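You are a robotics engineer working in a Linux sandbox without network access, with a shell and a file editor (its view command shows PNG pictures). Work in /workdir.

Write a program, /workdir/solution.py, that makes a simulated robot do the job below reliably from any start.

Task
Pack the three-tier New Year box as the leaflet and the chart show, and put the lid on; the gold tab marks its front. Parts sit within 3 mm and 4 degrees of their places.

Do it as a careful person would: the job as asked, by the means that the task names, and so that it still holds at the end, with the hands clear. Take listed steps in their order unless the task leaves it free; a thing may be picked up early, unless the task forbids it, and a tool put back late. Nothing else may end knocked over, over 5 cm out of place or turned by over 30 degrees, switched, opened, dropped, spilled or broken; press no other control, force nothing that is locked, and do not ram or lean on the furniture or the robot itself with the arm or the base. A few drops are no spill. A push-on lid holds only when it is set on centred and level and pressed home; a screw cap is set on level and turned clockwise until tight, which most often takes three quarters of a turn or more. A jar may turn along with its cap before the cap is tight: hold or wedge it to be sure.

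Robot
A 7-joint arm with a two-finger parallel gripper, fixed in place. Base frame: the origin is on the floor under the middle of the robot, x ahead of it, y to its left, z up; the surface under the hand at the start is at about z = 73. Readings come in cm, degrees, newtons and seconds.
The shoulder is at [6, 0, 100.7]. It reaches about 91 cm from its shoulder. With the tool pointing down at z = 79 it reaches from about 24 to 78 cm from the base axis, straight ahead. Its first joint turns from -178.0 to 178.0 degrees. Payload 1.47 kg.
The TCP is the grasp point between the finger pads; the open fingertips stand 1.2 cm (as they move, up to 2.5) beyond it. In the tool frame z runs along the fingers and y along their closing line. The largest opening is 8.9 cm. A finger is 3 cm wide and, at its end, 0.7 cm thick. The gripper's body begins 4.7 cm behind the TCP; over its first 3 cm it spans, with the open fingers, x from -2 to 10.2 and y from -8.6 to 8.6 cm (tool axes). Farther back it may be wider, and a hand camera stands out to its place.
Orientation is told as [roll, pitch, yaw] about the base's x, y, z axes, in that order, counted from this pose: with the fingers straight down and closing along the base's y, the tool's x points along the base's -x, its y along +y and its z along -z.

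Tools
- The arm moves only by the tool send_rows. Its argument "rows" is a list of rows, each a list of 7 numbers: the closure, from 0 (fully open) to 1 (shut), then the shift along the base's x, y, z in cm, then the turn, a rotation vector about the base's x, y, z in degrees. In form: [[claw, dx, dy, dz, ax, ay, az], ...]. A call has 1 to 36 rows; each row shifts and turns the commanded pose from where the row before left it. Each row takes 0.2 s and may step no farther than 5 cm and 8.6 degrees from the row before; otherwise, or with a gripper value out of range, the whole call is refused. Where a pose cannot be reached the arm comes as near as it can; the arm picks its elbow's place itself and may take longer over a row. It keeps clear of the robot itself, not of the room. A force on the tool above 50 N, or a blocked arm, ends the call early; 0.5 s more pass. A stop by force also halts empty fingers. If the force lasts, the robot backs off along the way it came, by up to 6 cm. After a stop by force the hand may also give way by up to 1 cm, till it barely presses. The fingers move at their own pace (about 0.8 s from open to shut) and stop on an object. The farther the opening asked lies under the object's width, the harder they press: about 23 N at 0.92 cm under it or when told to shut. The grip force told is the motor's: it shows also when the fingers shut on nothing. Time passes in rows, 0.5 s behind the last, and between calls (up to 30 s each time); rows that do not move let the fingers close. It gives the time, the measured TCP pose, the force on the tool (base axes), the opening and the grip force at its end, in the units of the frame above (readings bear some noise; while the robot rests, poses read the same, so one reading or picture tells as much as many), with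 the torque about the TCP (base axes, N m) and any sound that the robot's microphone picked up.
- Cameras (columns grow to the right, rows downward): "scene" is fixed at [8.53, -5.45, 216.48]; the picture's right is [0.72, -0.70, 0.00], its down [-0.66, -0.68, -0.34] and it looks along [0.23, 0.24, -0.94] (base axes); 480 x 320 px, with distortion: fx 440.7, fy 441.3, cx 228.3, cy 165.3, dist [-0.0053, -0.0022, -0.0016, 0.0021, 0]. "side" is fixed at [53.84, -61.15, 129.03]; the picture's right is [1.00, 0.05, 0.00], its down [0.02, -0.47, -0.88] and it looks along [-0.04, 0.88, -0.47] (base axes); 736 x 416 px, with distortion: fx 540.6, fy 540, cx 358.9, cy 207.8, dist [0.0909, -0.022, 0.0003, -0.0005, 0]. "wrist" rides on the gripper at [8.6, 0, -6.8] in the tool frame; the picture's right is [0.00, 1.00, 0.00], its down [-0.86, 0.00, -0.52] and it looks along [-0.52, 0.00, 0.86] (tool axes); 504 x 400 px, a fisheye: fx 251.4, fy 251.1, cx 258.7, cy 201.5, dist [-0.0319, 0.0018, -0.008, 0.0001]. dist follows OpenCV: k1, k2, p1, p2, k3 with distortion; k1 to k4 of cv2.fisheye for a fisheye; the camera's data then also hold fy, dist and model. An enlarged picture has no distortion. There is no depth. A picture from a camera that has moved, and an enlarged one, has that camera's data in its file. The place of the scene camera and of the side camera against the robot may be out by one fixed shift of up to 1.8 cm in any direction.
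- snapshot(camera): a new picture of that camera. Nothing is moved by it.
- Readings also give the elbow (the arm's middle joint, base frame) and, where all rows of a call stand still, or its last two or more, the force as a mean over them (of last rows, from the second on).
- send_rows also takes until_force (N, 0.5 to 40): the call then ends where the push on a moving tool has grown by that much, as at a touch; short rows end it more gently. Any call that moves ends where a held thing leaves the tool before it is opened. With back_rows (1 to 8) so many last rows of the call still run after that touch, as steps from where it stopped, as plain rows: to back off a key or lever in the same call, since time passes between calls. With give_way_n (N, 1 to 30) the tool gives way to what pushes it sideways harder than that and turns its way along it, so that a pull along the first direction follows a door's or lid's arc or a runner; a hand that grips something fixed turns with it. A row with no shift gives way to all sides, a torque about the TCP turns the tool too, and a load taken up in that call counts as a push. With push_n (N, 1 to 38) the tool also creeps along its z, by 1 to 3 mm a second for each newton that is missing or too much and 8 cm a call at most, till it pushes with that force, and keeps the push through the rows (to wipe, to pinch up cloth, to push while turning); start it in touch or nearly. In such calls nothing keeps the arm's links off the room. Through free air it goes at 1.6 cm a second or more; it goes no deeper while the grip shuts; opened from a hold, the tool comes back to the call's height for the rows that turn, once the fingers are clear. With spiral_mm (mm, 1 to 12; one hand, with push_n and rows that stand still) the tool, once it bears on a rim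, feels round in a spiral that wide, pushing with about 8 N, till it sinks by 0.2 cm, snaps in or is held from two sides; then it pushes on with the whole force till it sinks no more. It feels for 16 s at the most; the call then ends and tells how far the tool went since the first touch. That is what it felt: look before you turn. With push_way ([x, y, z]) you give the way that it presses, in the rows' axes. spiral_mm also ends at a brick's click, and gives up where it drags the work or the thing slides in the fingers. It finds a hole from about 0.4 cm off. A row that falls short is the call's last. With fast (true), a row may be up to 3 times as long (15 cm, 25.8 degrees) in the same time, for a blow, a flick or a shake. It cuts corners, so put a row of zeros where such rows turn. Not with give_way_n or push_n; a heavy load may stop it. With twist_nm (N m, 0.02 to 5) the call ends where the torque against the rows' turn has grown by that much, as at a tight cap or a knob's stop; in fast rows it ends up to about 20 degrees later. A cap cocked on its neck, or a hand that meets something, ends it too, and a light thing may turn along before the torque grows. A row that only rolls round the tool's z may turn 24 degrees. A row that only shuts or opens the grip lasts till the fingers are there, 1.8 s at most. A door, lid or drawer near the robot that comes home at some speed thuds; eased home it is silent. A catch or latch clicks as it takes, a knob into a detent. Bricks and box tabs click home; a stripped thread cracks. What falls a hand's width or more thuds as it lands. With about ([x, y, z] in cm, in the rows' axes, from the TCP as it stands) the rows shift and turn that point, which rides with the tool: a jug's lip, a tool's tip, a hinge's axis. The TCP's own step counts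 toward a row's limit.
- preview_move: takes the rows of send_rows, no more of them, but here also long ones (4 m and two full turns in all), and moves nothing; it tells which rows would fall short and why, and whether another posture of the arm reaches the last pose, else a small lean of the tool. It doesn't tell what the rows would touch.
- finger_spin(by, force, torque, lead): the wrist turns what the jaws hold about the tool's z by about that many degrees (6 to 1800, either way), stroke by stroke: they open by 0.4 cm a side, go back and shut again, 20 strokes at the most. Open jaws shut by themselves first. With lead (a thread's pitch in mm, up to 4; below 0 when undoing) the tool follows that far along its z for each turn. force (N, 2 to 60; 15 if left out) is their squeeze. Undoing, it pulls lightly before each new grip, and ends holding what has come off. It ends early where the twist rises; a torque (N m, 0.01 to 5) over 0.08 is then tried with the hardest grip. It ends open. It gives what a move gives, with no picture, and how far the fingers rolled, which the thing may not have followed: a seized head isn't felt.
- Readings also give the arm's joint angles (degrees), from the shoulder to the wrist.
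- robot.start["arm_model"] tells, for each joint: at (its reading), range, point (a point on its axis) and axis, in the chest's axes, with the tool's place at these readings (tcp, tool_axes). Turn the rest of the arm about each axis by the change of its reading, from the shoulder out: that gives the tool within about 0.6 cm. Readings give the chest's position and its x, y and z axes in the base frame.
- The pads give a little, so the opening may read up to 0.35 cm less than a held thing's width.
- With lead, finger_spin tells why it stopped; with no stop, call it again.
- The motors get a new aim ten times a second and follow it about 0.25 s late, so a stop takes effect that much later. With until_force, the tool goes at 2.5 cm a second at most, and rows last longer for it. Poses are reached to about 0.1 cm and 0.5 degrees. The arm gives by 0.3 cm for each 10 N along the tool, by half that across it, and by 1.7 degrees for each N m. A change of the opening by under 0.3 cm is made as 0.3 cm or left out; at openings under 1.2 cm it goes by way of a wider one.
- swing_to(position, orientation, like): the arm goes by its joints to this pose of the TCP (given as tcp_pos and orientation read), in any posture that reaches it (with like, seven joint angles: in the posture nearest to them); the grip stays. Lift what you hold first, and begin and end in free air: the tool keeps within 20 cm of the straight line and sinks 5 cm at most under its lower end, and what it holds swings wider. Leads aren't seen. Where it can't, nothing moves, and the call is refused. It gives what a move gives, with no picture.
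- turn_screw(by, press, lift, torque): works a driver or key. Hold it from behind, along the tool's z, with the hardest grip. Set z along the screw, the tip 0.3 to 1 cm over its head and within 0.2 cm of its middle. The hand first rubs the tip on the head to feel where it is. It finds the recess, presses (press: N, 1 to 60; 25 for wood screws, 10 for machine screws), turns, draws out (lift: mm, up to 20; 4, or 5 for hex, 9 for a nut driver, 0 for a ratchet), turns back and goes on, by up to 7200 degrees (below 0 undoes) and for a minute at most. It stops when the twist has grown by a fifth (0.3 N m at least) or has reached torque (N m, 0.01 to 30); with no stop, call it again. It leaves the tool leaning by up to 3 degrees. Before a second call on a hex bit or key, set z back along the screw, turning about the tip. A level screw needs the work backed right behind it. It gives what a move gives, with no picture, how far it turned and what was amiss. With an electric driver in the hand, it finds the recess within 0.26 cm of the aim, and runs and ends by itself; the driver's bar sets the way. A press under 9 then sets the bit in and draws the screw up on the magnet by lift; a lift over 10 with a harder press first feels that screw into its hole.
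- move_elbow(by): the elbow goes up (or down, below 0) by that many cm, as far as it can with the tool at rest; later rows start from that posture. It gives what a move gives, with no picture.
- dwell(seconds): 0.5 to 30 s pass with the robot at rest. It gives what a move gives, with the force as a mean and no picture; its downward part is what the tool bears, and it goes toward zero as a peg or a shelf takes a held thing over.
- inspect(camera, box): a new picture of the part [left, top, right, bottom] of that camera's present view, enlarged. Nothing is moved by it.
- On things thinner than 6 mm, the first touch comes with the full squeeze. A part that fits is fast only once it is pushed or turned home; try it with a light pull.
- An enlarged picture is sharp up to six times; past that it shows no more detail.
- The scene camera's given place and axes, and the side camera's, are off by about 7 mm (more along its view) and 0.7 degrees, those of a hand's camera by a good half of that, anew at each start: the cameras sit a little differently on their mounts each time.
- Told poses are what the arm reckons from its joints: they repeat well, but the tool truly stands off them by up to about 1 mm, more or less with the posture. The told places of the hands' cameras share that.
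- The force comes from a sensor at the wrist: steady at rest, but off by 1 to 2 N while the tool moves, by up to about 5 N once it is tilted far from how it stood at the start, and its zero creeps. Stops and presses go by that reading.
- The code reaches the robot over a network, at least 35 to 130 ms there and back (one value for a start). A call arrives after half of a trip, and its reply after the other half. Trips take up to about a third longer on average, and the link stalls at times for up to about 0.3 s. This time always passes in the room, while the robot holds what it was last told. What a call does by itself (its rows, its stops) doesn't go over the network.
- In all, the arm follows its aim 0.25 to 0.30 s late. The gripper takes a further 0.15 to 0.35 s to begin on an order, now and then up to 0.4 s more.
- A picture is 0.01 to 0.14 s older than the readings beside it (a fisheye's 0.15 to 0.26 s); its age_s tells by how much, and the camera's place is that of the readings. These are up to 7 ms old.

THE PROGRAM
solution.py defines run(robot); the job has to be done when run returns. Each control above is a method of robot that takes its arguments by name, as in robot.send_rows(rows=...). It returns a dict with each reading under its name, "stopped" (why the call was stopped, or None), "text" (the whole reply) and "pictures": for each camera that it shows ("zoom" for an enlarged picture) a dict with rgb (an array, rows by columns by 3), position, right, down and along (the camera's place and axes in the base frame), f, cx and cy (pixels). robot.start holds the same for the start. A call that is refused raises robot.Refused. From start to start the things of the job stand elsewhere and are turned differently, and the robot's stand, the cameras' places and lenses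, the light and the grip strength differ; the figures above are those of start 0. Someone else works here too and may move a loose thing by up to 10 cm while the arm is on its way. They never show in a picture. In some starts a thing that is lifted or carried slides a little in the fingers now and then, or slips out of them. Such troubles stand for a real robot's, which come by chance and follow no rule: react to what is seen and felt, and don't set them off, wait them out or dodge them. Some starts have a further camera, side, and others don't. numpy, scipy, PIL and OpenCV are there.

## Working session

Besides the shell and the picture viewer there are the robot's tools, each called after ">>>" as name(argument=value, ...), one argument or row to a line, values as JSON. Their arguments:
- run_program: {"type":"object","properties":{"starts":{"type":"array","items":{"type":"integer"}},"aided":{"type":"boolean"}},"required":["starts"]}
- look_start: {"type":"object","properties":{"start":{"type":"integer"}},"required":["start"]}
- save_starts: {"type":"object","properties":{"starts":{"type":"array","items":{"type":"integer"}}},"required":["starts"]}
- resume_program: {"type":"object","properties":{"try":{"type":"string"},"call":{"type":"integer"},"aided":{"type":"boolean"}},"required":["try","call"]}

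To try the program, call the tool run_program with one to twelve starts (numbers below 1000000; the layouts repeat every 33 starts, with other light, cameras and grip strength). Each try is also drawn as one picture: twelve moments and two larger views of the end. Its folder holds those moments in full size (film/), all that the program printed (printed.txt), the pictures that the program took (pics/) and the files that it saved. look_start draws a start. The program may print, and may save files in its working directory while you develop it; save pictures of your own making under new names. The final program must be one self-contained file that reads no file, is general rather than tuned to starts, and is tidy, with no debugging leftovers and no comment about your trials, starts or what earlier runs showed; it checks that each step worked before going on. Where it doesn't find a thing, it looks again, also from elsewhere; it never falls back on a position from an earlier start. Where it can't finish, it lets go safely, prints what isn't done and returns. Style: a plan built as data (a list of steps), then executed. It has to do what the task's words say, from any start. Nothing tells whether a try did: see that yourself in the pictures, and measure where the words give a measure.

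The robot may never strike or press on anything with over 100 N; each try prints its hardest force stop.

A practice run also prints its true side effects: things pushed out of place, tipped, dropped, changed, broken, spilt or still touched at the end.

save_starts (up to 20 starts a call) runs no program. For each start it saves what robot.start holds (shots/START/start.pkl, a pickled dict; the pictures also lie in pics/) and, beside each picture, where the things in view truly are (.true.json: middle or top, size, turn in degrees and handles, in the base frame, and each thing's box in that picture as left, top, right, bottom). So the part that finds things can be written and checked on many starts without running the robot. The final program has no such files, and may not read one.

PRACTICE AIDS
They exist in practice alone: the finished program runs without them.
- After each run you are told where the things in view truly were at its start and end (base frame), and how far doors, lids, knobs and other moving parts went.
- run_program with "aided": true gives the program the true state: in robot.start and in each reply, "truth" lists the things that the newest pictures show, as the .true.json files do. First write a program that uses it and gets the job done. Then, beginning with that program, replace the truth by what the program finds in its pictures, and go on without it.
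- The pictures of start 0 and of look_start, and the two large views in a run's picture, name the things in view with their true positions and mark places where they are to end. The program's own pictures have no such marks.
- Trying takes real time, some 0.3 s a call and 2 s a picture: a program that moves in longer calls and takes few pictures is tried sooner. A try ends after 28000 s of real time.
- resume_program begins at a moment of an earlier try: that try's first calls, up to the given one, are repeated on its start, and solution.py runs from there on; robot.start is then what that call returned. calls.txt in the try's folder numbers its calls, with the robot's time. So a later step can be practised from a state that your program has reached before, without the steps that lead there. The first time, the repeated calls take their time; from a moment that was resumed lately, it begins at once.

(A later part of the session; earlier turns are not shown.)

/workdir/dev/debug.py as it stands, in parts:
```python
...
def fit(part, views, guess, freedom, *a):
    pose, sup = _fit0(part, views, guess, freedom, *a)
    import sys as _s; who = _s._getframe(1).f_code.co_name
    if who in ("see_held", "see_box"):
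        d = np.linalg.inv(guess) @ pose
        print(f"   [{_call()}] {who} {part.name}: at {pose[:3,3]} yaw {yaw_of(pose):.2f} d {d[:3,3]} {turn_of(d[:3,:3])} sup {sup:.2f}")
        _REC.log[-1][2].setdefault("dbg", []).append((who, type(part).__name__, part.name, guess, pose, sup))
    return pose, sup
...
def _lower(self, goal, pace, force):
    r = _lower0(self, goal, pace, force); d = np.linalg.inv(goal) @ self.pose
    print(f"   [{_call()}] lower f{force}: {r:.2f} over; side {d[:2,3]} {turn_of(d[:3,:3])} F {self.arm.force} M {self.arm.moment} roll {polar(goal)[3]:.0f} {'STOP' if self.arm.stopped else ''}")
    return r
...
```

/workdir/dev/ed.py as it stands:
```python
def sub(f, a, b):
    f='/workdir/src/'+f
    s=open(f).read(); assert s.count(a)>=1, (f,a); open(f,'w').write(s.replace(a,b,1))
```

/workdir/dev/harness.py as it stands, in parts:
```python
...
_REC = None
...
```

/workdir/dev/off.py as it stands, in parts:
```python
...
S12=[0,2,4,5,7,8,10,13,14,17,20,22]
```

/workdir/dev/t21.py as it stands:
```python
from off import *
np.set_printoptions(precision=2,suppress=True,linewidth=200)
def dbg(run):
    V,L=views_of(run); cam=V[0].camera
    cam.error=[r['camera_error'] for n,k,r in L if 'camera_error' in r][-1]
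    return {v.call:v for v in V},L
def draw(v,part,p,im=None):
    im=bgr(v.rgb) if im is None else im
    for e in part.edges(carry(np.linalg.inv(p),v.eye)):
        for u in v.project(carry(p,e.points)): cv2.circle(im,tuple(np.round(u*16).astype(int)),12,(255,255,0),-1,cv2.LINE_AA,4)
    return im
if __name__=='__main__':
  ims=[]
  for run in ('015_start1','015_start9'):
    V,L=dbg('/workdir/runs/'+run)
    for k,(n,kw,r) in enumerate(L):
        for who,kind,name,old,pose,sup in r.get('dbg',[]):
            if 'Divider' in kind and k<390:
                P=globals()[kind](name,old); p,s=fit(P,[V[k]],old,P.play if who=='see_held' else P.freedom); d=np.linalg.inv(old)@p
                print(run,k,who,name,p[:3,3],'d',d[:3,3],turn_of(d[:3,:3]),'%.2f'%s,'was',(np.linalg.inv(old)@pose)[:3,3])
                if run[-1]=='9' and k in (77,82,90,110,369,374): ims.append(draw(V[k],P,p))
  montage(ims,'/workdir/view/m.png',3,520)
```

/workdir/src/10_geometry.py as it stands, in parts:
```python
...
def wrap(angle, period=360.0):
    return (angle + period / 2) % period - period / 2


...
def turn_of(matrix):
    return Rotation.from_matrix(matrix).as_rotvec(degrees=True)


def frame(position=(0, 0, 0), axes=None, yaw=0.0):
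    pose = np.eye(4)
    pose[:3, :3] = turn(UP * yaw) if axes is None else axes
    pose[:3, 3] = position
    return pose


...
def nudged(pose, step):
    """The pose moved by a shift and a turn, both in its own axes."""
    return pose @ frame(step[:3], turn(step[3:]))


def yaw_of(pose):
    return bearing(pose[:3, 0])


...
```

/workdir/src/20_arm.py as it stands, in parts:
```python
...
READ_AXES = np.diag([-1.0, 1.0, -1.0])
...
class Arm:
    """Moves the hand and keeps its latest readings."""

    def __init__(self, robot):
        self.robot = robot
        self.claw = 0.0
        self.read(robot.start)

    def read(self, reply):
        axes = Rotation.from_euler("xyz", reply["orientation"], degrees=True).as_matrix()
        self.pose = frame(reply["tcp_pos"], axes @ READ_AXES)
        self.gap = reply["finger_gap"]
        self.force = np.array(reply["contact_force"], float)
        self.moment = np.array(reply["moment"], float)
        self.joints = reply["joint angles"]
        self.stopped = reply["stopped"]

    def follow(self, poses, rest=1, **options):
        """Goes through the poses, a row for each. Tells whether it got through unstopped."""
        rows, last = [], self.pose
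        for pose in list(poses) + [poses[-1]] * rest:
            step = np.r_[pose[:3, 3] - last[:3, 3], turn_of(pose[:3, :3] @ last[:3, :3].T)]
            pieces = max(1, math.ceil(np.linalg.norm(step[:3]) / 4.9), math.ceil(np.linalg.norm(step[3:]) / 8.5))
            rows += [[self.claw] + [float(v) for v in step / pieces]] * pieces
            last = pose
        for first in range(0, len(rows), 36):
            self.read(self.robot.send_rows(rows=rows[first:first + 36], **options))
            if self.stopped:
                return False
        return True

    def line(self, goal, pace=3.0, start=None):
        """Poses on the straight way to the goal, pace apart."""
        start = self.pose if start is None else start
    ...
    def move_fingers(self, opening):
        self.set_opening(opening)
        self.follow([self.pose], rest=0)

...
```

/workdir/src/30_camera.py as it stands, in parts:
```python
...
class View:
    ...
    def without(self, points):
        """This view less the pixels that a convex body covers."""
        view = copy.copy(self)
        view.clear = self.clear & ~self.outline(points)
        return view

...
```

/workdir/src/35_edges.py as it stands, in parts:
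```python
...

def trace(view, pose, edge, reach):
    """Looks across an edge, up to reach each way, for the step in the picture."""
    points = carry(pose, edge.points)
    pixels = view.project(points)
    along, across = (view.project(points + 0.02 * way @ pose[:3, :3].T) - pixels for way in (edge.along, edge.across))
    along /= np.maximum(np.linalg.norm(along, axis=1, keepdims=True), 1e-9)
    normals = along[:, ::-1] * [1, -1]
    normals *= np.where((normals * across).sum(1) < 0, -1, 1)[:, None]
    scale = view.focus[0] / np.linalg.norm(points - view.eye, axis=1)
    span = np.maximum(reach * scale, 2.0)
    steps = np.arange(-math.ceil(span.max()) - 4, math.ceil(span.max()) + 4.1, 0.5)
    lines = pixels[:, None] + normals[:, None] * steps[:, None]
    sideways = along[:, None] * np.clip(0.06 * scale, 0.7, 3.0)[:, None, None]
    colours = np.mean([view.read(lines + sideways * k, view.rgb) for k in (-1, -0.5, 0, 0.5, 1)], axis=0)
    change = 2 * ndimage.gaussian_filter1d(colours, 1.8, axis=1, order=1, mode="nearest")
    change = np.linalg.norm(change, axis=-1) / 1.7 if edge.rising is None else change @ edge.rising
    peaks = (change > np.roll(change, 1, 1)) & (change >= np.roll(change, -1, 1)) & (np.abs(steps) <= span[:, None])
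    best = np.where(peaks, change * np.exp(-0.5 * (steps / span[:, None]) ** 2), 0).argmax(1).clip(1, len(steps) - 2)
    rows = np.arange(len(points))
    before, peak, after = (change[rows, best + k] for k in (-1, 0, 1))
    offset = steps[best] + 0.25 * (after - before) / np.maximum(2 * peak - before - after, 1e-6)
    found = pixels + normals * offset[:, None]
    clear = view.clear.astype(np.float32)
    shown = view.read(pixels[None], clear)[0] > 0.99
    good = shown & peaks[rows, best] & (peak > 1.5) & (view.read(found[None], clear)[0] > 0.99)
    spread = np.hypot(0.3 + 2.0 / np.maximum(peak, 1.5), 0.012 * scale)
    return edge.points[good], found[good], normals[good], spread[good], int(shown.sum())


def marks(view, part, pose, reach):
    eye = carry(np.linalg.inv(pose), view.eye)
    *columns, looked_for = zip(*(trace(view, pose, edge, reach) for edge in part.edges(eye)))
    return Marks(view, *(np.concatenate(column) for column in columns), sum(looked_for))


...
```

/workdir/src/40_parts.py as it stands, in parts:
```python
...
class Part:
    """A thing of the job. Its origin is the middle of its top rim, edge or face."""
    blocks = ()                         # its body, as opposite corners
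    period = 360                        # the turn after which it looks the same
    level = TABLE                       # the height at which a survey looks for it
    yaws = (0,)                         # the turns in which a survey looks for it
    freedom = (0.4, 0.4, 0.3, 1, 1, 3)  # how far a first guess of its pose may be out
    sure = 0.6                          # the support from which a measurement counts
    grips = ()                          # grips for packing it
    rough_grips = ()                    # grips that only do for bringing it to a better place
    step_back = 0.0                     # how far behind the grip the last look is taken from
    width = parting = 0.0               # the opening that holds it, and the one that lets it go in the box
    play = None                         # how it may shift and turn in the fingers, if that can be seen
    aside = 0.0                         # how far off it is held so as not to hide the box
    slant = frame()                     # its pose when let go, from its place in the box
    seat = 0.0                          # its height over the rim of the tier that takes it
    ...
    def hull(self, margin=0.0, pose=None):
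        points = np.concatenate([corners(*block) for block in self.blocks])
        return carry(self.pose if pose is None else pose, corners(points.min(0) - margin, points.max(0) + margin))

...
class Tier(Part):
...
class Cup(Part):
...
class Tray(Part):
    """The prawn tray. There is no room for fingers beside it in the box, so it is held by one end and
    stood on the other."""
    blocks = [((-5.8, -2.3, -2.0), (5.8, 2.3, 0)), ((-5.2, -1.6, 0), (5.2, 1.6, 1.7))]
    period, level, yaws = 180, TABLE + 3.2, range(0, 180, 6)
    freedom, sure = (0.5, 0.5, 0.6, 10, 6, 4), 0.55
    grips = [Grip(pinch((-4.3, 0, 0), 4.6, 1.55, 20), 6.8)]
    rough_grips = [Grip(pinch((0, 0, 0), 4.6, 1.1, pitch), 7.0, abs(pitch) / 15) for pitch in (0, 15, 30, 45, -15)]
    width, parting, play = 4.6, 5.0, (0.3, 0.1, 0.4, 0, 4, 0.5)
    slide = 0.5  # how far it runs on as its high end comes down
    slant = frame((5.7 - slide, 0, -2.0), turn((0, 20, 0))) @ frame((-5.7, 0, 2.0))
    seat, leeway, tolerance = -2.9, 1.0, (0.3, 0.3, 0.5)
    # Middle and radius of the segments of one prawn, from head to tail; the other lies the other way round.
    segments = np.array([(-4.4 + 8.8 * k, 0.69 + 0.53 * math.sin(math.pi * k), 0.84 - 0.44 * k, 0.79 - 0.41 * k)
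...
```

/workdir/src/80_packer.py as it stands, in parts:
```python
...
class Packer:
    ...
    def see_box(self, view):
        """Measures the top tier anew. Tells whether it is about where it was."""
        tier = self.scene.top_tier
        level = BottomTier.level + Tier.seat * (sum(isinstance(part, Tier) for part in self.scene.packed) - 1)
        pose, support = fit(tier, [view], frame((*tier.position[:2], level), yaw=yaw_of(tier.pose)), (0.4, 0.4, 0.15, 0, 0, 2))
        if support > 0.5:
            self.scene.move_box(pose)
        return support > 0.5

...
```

View /workdir/view/m.png

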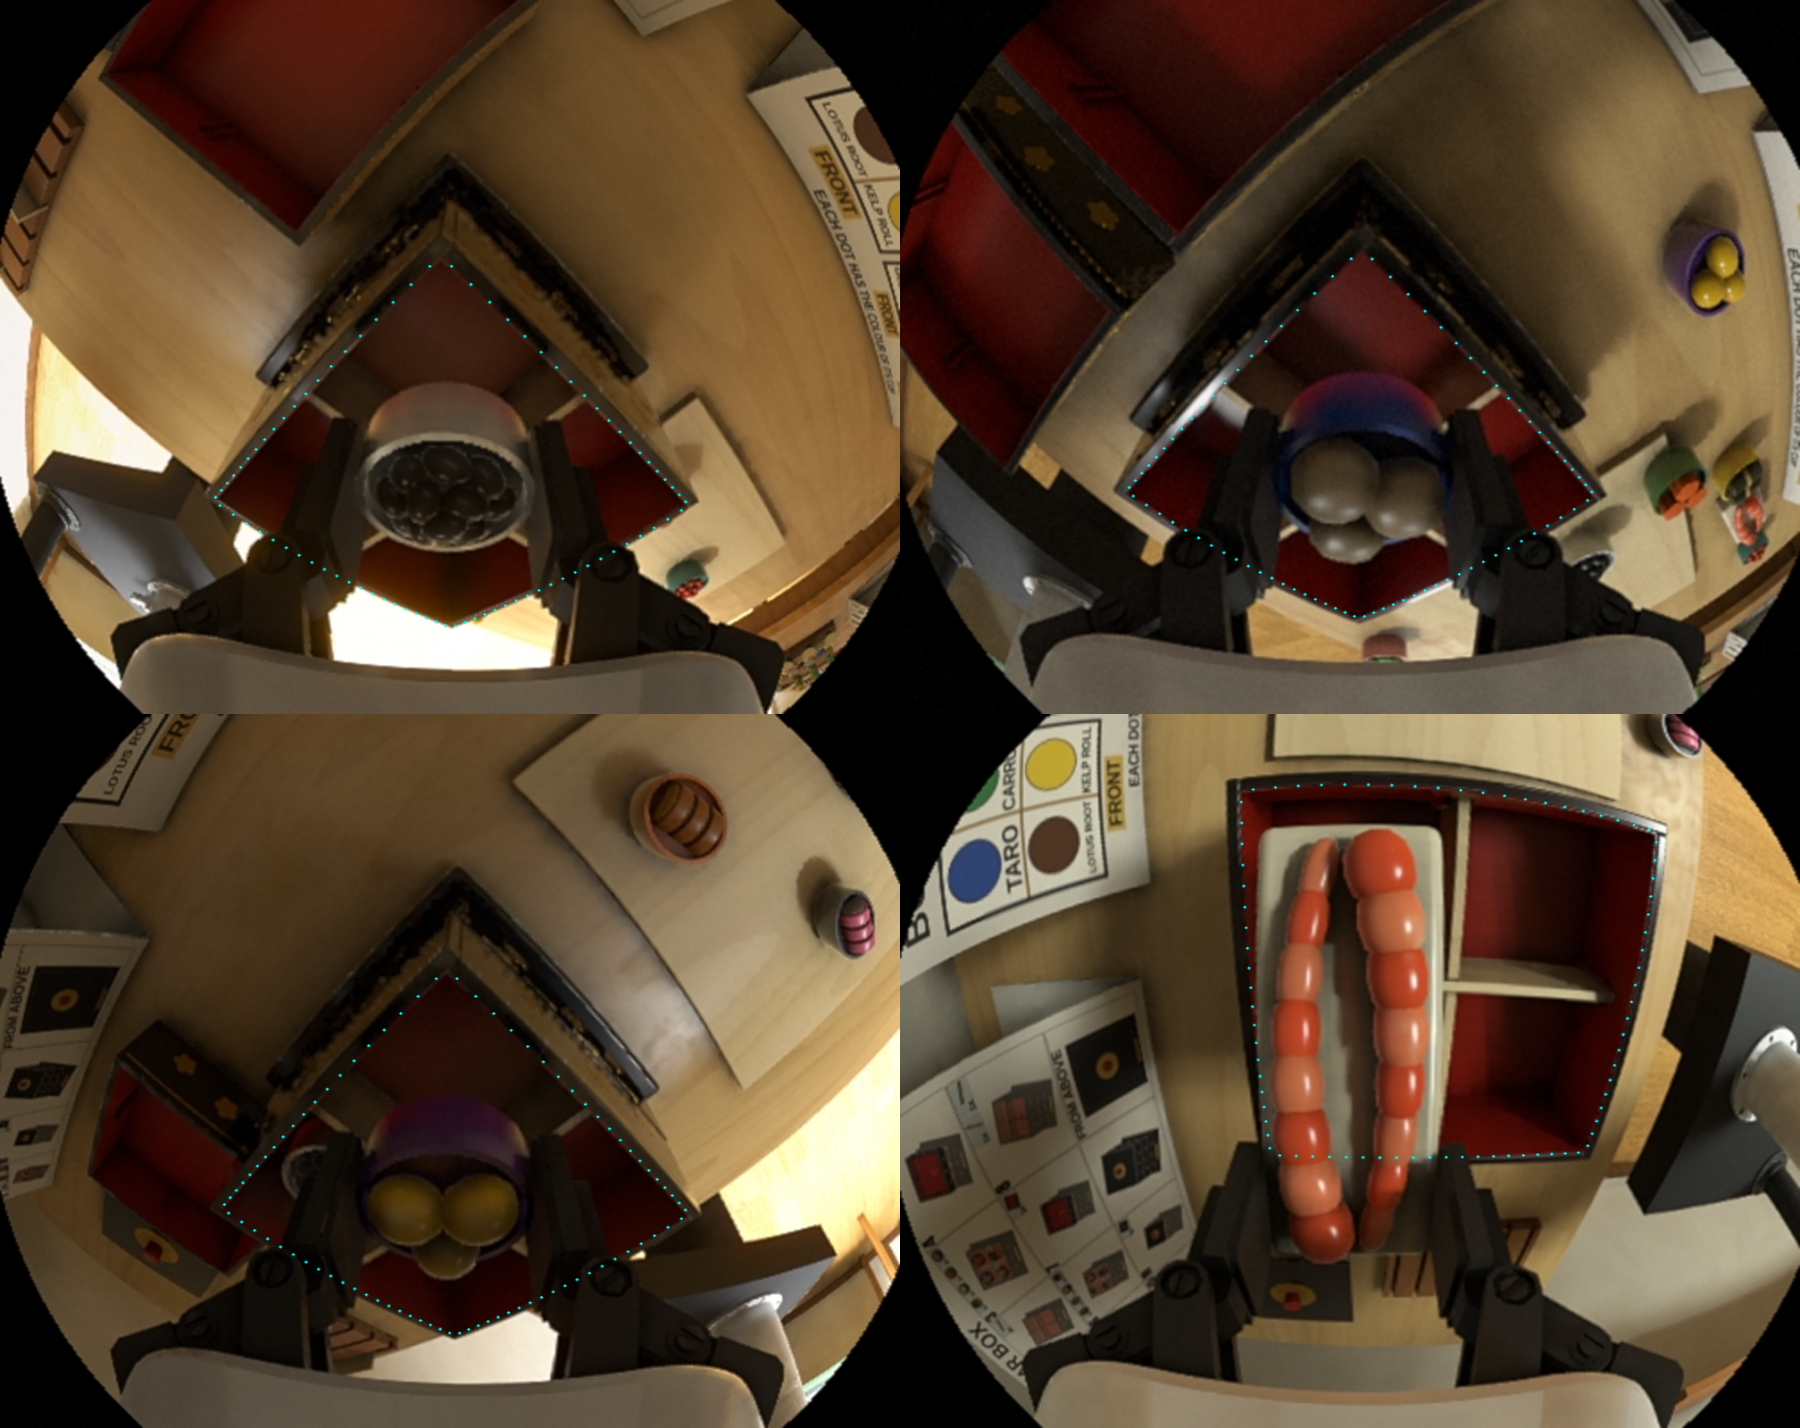

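```bash
cd /workdir/dev; cat > t28.py <<'EOF'
from t21 import *
import multiprocessing as mp
FR=[(0.4,0.4,0.15,0,0,2),(0.4,0.4,0.04,0,0,2),(0.4,0.4,0,0,0,2)]
def job(s):
    V,L=dbg(f'/workdir/runs/016_start{s}'); out=[]; pend=None; lastref=None
    for k,(n,kw,r) in enumerate(L):
        D=r.get('dbg',[])
        for who,kind,name,old,pose,sup in D:
            if who=='refine' and V[k].gap>1.3 and pend is None: lastref=(kind,name,pose)
            if who=='see_box':
                v=V[k]; held=v.gap<0.6 or abs(v.gap-4.55)<0.15 or abs(v.gap-2.25)<0.15
                if held:
                    h=[d for d in D if d[0]=='see_held']
                    if h: P=globals()[h[0][1]]('',h[0][4]); kd=h[0][1]
                    else: P=Cup('',v.hand@np.linalg.inv(Cup.grips[0].hand)); kd='Cup'
                    v=v.without(P.hull(0.15))
                res=[fit(Tier(''),[v],old,f)[0] for f in FR]
                if held: pend=(kd,name,res,v.hand)
                elif pend and pend[1]==name:
                    R=pend[3][:3,:3]
                    out.append((pend[0],[np.r_[((a[:3,3]-res[0][:3,3])@R)[:2],wrap(yaw_of(a)-yaw_of(res[0]))] for a in pend[2]],[np.r_[((a[:3,3]-res[0][:3,3])@R)[:2]] for a in res])); pend=None
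    return out
with mp.Pool(2) as p: R=sum(p.map(job,S12),[])
for kd in ('Cup','Divider','CrossDivider','Tray'):
    A=np.array([r[1] for r in R if r[0]==kd]); print(kd,len(A))
    for i in range(3): print('   mean',A[:,i].mean(0),'sd',A[:,i].std(0).round(3),'max',np.abs(A[:,i]).max(0))
B=np.array([r[2] for r in R]); print(B.std(0))
EOF
sed -i 's/precision=2/precision=3/' t21.py; time python3 t28.py
```

```text
Cup 87
   mean [-0.041  0.002  0.016] sd [0.04  0.04  0.136] max [0.154 0.1   0.547]
   mean [-0.035  0.004  0.015] sd [0.033 0.038 0.138] max [0.114 0.09  0.516]
   mean [-0.031  0.006  0.016] sd [0.031 0.037 0.142] max [0.11  0.101 0.521]
Divider 28
   mean [-0.015  0.015 -0.007] sd [0.031 0.033 0.126] max [0.079 0.084 0.396]
   mean [-0.016  0.015 -0.006] sd [0.031 0.033 0.126] max [0.079 0.085 0.396]
   mean [-0.016  0.015 -0.002] sd [0.031 0.033 0.128] max [0.079 0.087 0.396]
CrossDivider 19
   mean [-0.01  -0.001  0.042] sd [0.028 0.026 0.062] max [0.062 0.045 0.262]
   mean [-0.01  -0.001  0.042] sd [0.028 0.026 0.062] max [0.062 0.044 0.262]
   mean [-0.01  -0.001  0.045] sd [0.028 0.027 0.062] max [0.062 0.045 0.263]
Tray 7
   mean [0.012 0.012 0.022] sd [0.029 0.035 0.065] max [0.066 0.067 0.166]
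   mean [0.011 0.003 0.027] sd [0.027 0.03  0.066] max [0.06  0.041 0.166]
   mean [0.01  0.002 0.023] sd [0.026 0.034 0.067] max [0.056 0.061 0.166]
[[0.    0.   ]
 [0.002 0.002]
 [0.006 0.005]]
real	0m26.998s
user	0m44.754s
sys	0m2.534s
```

```bash
cd /workdir/dev; python3 - <<'EOF'
from ed import sub
# ---- arm: rows add to the commanded pose
sub('20_arm.py','''    """Moves the hand and keeps its latest readings."""
''','''    """Moves the hand and keeps its latest readings. Rows add to the commanded pose, which aim keeps track of."""
''')
sub('20_arm.py','''        self.read(robot.start)

''','''        self.read(robot.start)

''')
sub('20_arm.py','''        self.pose = frame(reply["tcp_pos"], axes @ READ_AXES)
        self.gap = reply["finger_gap"]
        self.force = np.array(reply["contact_force"], float)
        self.moment = np.array(reply["moment"], float)
''','''        self.pose = self.aim = frame(reply["tcp_pos"], axes @ READ_AXES)
        self.gap = reply["finger_gap"]
''')
sub('20_arm.py','rows, last = [], self.pose','rows, last = [], self.aim')
sub('20_arm.py','''                return False
        return True
''','''                return False
        miss = np.linalg.inv(last) @ self.pose
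        self.aim = nudged(last, 0.25 * np.r_[miss[:3, 3].clip(-0.15, 0.15), turn_of(miss[:3, :3]).clip(-0.6, 0.6)])
        return True
''')
sub('20_arm.py','self.follow([self.pose], rest=0)','self.follow([self.aim], rest=0)')
sub('80_packer.py','(0.4, 0.4, 0.15, 0, 0, 2)','(0.4, 0.4, 0, 0, 0, 2)')
s=open('debug.py').read()
s=s.replace("F {self.arm.force} M {self.arm.moment} roll","F {_REC.log[-1][2]['contact_force']} roll")
open('debug.py','w').write(s)

# ---- edges: a slack for each part
sub('35_edges.py','def trace(view, pose, edge, reach):','def trace(view, pose, edge, reach, slack):')
sub('35_edges.py','0.012 * scale)','slack * scale)')
sub('35_edges.py','trace(view, pose, edge, reach) for','trace(view, pose, edge, reach, part.slack) for')
sub('40_parts.py','''    sure = 0.6  ''','''    slack = 0.012                       # how far its edges may lie off their model
    sure = 0.6  ''')
sub('40_parts.py','freedom, sure = (0.5, 0.5, 0.6, 10, 6, 4), 0.55','freedom, slack, sure = (0.5, 0.5, 0.6, 10, 6, 4), 0.035, 0.6')
EOF
python3 t26.py Tray measure x; python3 t26.py Tray refine
```

```text
pos 0.68(22,439,praw) 0.84(22,428,praw) 0.84(8,445,praw) 0.84(22,451,praw) 0.85(8,433,praw) 0.86(22,416,praw) 0.88(22,462,praw) 0.91(17,437,praw) 0.93(10,438,praw) 0.93(20,246,praw) 0.94(20,459,praw) 0.94(7,59,) 0.95(13,521,praw) 0.98(8,60,) 0.99(17,59,) 0.99(20,57,) 0.99(2,425,praw) 0.99(22,422,) 0.99(8,439,) 0.99(17,234,praw) 1.00(4,57,) 1.00(2,60,) 1.00(0,59,) 1.00(5,55,) median 0.99
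neg [0.57 0.57 0.5  0.46 0.46 0.34 0.34] 7 median 0.46
pos 0.89(20,250,praw) 0.91(20,473,praw) 0.94(17,236,praw) 0.95(8,459,praw) 0.95(20,461,praw) 0.96(13,535,praw) 0.96(22,477,praw) 0.98(13,523,praw) 0.98(2,439,praw) 0.99(22,464,praw) 0.99(2,427,praw) 0.99(8,447,praw) 1.00(10,440,praw) 1.00(10,452,praw) 1.00(17,451,praw) 1.00(17,439,praw) median 0.98
neg [0.49 0.39 0.39 0.37 0.36 0.34 0.32 0.29 0.29 0.24 0.21 0.19] 16 median 0.29
```

```bash
cd /workdir && wc -l src/*.py && cat src/00_head.py src/10_geometry.py src/20_arm.py src/30_camera.py
```

```text
   26 src/00_head.py
  104 src/10_geometry.py
   89 src/20_arm.py
  174 src/30_camera.py
  130 src/35_edges.py
  310 src/40_parts.py
  107 src/50_room.py
  122 src/60_hand.py
  117 src/70_finder.py
  196 src/80_packer.py
   42 src/90_plan.py
 1417 total
"""Packs the three-tier New Year box. Lengths are in cm, angles in degrees, forces in N."""
import copy
import itertools
import math
from dataclasses import dataclass

import cv2
import numpy as np
from scipy import ndimage
from scipy.optimize import least_squares, linear_sum_assignment
from scipy.spatial.transform import Rotation

TABLE = 73.0
SHOULDER = np.array([6.0, 0.0, 100.7])


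class Trouble(Exception):
    """Something did not work, and may work at another go."""


class NotThere(Trouble):
    """A part is not where it was last seen."""


class Dropped(NotThere):
    """The held part has left the fingers."""
# ---------------------------------------------------------------- geometry

UP = np.array([0.0, 0.0, 1.0])
FINGERS_DOWN = np.diag([1.0, -1.0, -1.0])


def wrap(angle, period=360.0):
    return (angle + period / 2) % period - period / 2


def toward(angle):
    return np.array([math.cos(math.radians(angle)), math.sin(math.radians(angle)), 0.0])


def bearing(vector):
    return math.degrees(math.atan2(vector[1], vector[0]))


def turn(vector):
    return Rotation.from_rotvec(np.array(vector, float), degrees=True).as_matrix()


def turn_of(matrix):
    return Rotation.from_matrix(matrix).as_rotvec(degrees=True)


def frame(position=(0, 0, 0), axes=None, yaw=0.0):
    pose = np.eye(4)
    pose[:3, :3] = turn(UP * yaw) if axes is None else axes
    pose[:3, 3] = position
    return pose


def carry(pose, points):
    return np.asarray(points, float) @ pose[:3, :3].T + pose[:3, 3]


def shifted(pose, shift):
    return frame(pose[:3, 3] + shift, pose[:3, :3])


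def raised(pose, height):
    return shifted(pose, UP * max(0.0, height - pose[2, 3]))


def turned(pose, yaw):
    return pose @ frame(yaw=yaw)


def nudged(pose, step):
    """The pose moved by a shift and a turn, both in its own axes."""
    return pose @ frame(step[:3], turn(step[3:]))


def yaw_of(pose):
    return bearing(pose[:3, 0])


def tilt_of(pose):
    return math.degrees(math.acos(min(1.0, abs(pose[2, 2]))))


def apart(a, b):
    return math.hypot(a[0] - b[0], a[1] - b[1])


def angle_between(a, b):
    return float(np.linalg.norm(turn_of(a[:3, :3].T @ b[:3, :3])))


def backed(hand, by):
    """A hand pose moved level, away from its camera's side."""
    return shifted(hand, -toward(heading_and_lean(hand)[0]) * by)


def hand_at(position, heading, lean=(0, 0, 0)):
    """A hand pose: its camera stands toward heading, and lean turns it from the vertical."""
    return frame(position, turn(lean) @ turn(UP * heading) @ FINGERS_DOWN)


def lean_toward(direction, angle):
    """The lean that swings the fingertips toward a direction."""
    return toward(direction - 90) * angle


def heading_and_lean(hand):
    axis = np.cross(-UP, hand[:3, 2])
    lean = axis / max(np.linalg.norm(axis), 1e-9) * tilt_of(hand)
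    return bearing(turn(-lean) @ hand[:3, 0]), lean


def corners(low, high):
    return np.array(list(itertools.product(*zip(low, high))), float)


def skin(blocks, spacing=0.6):
    """Points all over the faces of some blocks."""
    points = []
    for low, high in blocks:
        grid = np.stack(np.meshgrid(*[np.linspace(a, b, 2 + int(abs(b - a) / spacing)) for a, b in zip(low, high)]), -1)
        outer = np.ones(grid.shape[:3], bool)
        outer[1:-1, 1:-1, 1:-1] = False
        points.append(grid[outer])
    return np.concatenate(points)
# ---------------------------------------------------------------- arm

WIDEST = 8.88
READ_AXES = np.diag([-1.0, 1.0, -1.0])


def azimuth(position):
    return bearing(np.asarray(position) - SHOULDER)


def polar(hand):
    """Azimuth, radius, height, wrist roll and lean of a hand pose, as seen from the shoulder."""
    heading, lean = heading_and_lean(hand)
    angle = azimuth(hand[:3, 3])
    return np.r_[angle, apart(hand[:3, 3], SHOULDER), hand[2, 3], wrap(angle - heading), turn(-UP * angle) @ lean]


def from_polar(state):
    angle, radius, height, roll = state[:4]
    position = SHOULDER * [1, 1, 0] + toward(angle) * radius + UP * height
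    return hand_at(position, angle - roll, turn(UP * angle) @ state[4:])


class Arm:
    """Moves the hand and keeps its latest readings. Rows add to the commanded pose, which aim keeps track of."""

    def __init__(self, robot):
        self.robot = robot
        self.claw = 0.0
        self.read(robot.start)

    def read(self, reply):
        axes = Rotation.from_euler("xyz", reply["orientation"], degrees=True).as_matrix()
        self.pose = self.aim = frame(reply["tcp_pos"], axes @ READ_AXES)
        self.gap = reply["finger_gap"]
        self.joints = reply["joint angles"]
        self.stopped = reply["stopped"]

    def follow(self, poses, rest=1, **options):
        """Goes through the poses, a row for each. Tells whether it got through unstopped."""
        rows, last = [], self.aim
        for pose in list(poses) + [poses[-1]] * rest:
            step = np.r_[pose[:3, 3] - last[:3, 3], turn_of(pose[:3, :3] @ last[:3, :3].T)]
            pieces = max(1, math.ceil(np.linalg.norm(step[:3]) / 4.9), math.ceil(np.linalg.norm(step[3:]) / 8.5))
            rows += [[self.claw] + [float(v) for v in step / pieces]] * pieces
            last = pose
        for first in range(0, len(rows), 36):
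            self.read(self.robot.send_rows(rows=rows[first:first + 36], **options))
            if self.stopped:
                return False
        miss = np.linalg.inv(last) @ self.pose
        self.aim = nudged(last, 0.25 * np.r_[miss[:3, 3].clip(-0.15, 0.15), turn_of(miss[:3, :3]).clip(-0.6, 0.6)])
        return True

    def line(self, goal, pace=3.0, start=None):
        """Poses on the straight way to the goal, pace apart."""
        start = self.pose if start is None else start
        shift, spin = goal[:3, 3] - start[:3, 3], turn_of(goal[:3, :3] @ start[:3, :3].T)
        count = max(1, math.ceil(np.linalg.norm(shift) / pace), math.ceil(np.linalg.norm(spin) / min(8.0, 5 * pace)))
        return [frame(start[:3, 3] + shift * k / count, turn(spin * k / count) @ start[:3, :3]) for k in range(1, count + 1)]

    def arc(self, goal, pace=4.0, start=None):
        """Poses on a way to the goal that keeps away from the shoulder, and the wrist off its stop."""
        start = self.pose if start is None else start
        a, b = polar(start), polar(goal)
        length = math.hypot(math.radians(b[0] - a[0]) * max(a[1], b[1]), *(b[1:3] - a[1:3]))
        spin = abs(b[0] - b[3] - a[0] + a[3]) + np.linalg.norm(b[4:] - a[4:])
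        count, poses = max(1, math.ceil(length / pace), math.ceil(spin / 8.0)), []
        for share in np.arange(1, count + 1) / count:
            state, chord = a + (b - a) * share, start[:3, 3] + (goal[:3, 3] - start[:3, 3]) * share
            state[:2] = azimuth(chord), max(apart(chord, SHOULDER), min(a[1], b[1], 45.0))
            poses.append(from_polar(state))
        return poses

    def set_opening(self, opening):
        """Sets the opening that the next rows ask for."""
        self.claw = float(np.clip(1 - opening / WIDEST, 0, 1))

    def move_fingers(self, opening):
        self.set_opening(opening)
        self.follow([self.aim], rest=0)

    def square_up(self):
        """Swings to a high pose with the elbow on top."""
        angle = azimuth(self.pose[:3, 3])
        pose = from_polar(np.r_[angle, 45, 105, 0, 0, 0, 0])
        orientation = Rotation.from_matrix(pose[:3, :3] @ READ_AXES).as_euler("xyz", degrees=True)
        self.read(self.robot.swing_to(position=pose[:3, 3].tolist(), orientation=orientation.tolist(),
                                      like=[angle, 0, 0, 105, 0, 75, 0]))
# ---------------------------------------------------------------- pictures


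def fingertip(gap):
    """How far the fingertips stand beyond the TCP at an opening."""
    return float(np.interp(gap, [0.0, 2.0, 3.5, 4.9, 6.5, 7.8, WIDEST], [2.5, 2.48, 2.4, 2.25, 1.95, 1.6, 1.2]))


def finger_blocks(gap):
    """Pad, back rib and knuckle of each finger, as opposite corners in the hand's axes."""
    tip, half = fingertip(gap), gap / 2
    blocks = [((-1.6, half, tip - 4.1), (1.6, half + 0.7, tip)),
              ((-0.8, half + 0.7, tip - 4.4), (0.8, half + 1.4, tip - 0.85)),
              ((-1.7, half, -7.0), (1.7, half + 4.2, tip - 4.3))]
    return [(np.multiply(low, (1, side, 1)), np.multiply(high, (1, side, 1))) for low, high in blocks for side in (1, -1)]


class View:
    """A picture of the hand camera, with the place that it was taken from."""

    def __init__(self, picture, hand, gap, camera):
        self.rgb = picture["rgb"].astype(np.float32)
        self.focus = np.array([picture["f"], picture.get("fy", picture["f"])])
        self.middle = np.array([picture["cx"], picture["cy"]])
        self.bend = picture["dist"] if picture.get("model") == "fisheye" else None
        self.axes = hand[:3, :3].T @ np.c_[picture["right"], picture["down"], picture["along"]]
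        self.hand, self.gap, self.camera = hand, gap, camera
        self.clear = self.outside_hand()

    @property
    def pose(self):
        return self.hand @ frame(self.camera.seat + self.camera.error[:3], turn(self.camera.error[3:]) @ self.axes)

    @property
    def eye(self):
        return self.pose[:3, 3]

    def project(self, points):
        pose = self.pose
        local = (np.asarray(points, float) - pose[:3, 3]) @ pose[:3, :3]
        if self.bend is None:
            return local[..., :2] / np.maximum(local[..., 2:], 0.3) * self.focus + self.middle
        across = np.maximum(np.linalg.norm(local[..., :2], axis=-1, keepdims=True), 1e-9)
        angle = np.minimum(np.arctan2(across, local[..., 2:]), 1.3)
        bent = angle * np.polyval(np.r_[self.bend[::-1], 1.0], angle ** 2)
        return local[..., :2] / across * bent * self.focus + self.middle

    def outline(self, points):
        """The pixels that a convex body covers."""
        mask = np.zeros(self.rgb.shape[:2], np.uint8)
        hull = cv2.convexHull(np.clip(self.project(points), -3000, 3000).round().astype(np.int32))
        return cv2.fillConvexPoly(mask, hull, 1) > 0

    def outside_hand(self):
        """The pixels that show the room, not the hand or the lens's dark edge."""
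        clear = np.ones(self.rgb.shape[:2], bool)
        for low, high in finger_blocks(self.gap):
            low, high = np.minimum(low, high) - 0.25, np.maximum(low, high) + 0.25
            clear &= ~self.outline(carry(self.hand, corners(low, high)))
        if self.bend is not None:
            rows, columns = np.indices(clear.shape)
            clear &= (np.hypot(columns - self.middle[0], rows - self.middle[1]) < 0.93 * self.focus[0]) & (rows < 360)
        return clear

    def without(self, points):
        """This view less the pixels that a convex body covers."""
        view = copy.copy(self)
        view.clear = self.clear & ~self.outline(points)
        return view

    def read(self, pixels, layer):
        shape = pixels.shape[:-1]
        pixels = pixels.reshape(-1, shape[-1], 2).astype(np.float32)
        values = cv2.remap(layer, pixels[..., 0], pixels[..., 1], cv2.INTER_LINEAR)
        return values.reshape(shape + layer.shape[2:])

    def logs(self, points):
        """The log colours that this view shows at some points."""
        return np.log(self.read(self.project(points), self.rgb) + 10)


class Camera:
    """The hand camera and what is known of its seat on the hand."""

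    def __init__(self, robot, arm):
        self.robot, self.arm = robot, arm
        picture = robot.start["pictures"]["wrist"]
        self.seat = carry(np.linalg.inv(arm.pose), picture["position"])
        self.error = np.zeros(6)
        self.first = View(picture, arm.pose, arm.gap, self)

    def wide(self):
        return View(self.robot.snapshot(camera="wrist")["pictures"]["wrist"], self.arm.pose, self.arm.gap, self)

    def close(self, points):
        """An enlarged picture round the points."""
        in_hand = carry(np.linalg.inv(self.arm.pose), points)
        pixels = self.first.project(carry(self.first.hand, in_hand))
        limits = np.array(self.first.rgb.shape[1::-1])
        half = np.clip(np.ptp(pixels, axis=0).max() / 2, 40, limits.min() / 2 - 1)
        middle = np.clip((pixels.min(0) + pixels.max(0)) / 2, half, limits - half - 1)
        box = [int(v) for v in np.r_[middle - half, middle + half]]
        return View(self.robot.inspect(camera="wrist", box=box)["pictures"]["zoom"], self.arm.pose, self.arm.gap, self)


class Sheet:
    """A square of a plane, in cells, that pictures are laid out on."""

    def __init__(self, pose, half, cell):
        steps = np.arange(-round(half / cell), round(half / cell) + 1) * cell
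        x, y = np.meshgrid(steps, steps)
        self.cell, self.points = cell, carry(pose, np.stack([x, y, 0 * x], -1))
        self.pose, self.half = pose, steps[-1]

    def distance_from(self, position):
        return np.linalg.norm(self.points[..., :2] - position[:2], axis=-1)

    def laid_out(self, views):
        """The log colours of the views on this sheet, each cell mostly from the view that looks straightest at it."""
        total, weights = np.zeros(self.points.shape), np.zeros(self.points.shape[:2])
        for view in views:
            pixels, rays = view.project(self.points), self.points - view.eye
            inside = view.read(pixels, cv2.distanceTransform(view.clear.astype(np.uint8), cv2.DIST_L2, 3))
            weight = (np.abs(rays @ self.pose[:3, 2]) / np.linalg.norm(rays, axis=-1)) ** 24 * np.minimum(inside / 8, 1)
            total += weight[..., None] * np.log(view.read(pixels, view.rgb) + 10)
            weights += weight
        unseen = weights < 1e-12
        nearest = tuple(ndimage.distance_transform_edt(unseen, return_distances=False, return_indices=True))
        return (total / np.maximum(weights, 1e-12)[..., None]).astype(np.float32)[nearest]

    def best_places(self, layers, stencil, yaws, allowed, count=1, spacing=4.0):
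        """Scores and poses of the allowed places where a stencil matches the layers best."""
        grid = Sheet(frame(), min(11.0, self.half), self.cell).points
        scores = []
        for yaw in yaws:
            local = grid @ turn(UP * yaw)
            weights = stencil(local[..., 0], local[..., 1])
            scores.append(sum(filtered(layer, weight) for layer, weight in zip(layers, weights)))
        best, places = np.where(allowed, np.max(scores, axis=0), -np.inf), []
        for _ in range(count):
            row, column = np.unravel_index(best.argmax(), best.shape)
            yaw = yaws[int(np.argmax([score[row, column] for score in scores]))]
            places.append((float(best[row, column]), frame(self.points[row, column], self.pose[:3, :3] @ turn(UP * yaw))))
            best[self.distance_from(self.points[row, column]) < spacing] = -np.inf
        return places


def filtered(layer, weights):
    return cv2.filter2D(layer, -1, np.float32(weights))


def mean_over(region):
    return region / region.sum()


def redness(logs):
    return logs[..., 0] - logs[..., 1]


def yellowness(logs):
    return logs[..., 1] - logs[..., 2]


def tones(logs):
    return np.stack([logs[..., 1], redness(logs), yellowness(logs)], -1)


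def slopes(logs, cell, blur):
    """The colour gradient's strength (0 to 1) and its direction, as cosine and sine of twice the angle."""
    smooth = tones(cv2.GaussianBlur(logs, (0, 0), blur / cell)) * np.float32([1.0, 1.5, 1.5])
    down, right = np.gradient(smooth, cell, axis=(0, 1))
    energy = (right ** 2 + down ** 2).sum(-1)
    parts = energy, (right ** 2 - down ** 2).sum(-1), 2 * (right * down).sum(-1)
    return [np.float32(part / (energy + 0.004 / blur ** 2)) for part in parts]
```

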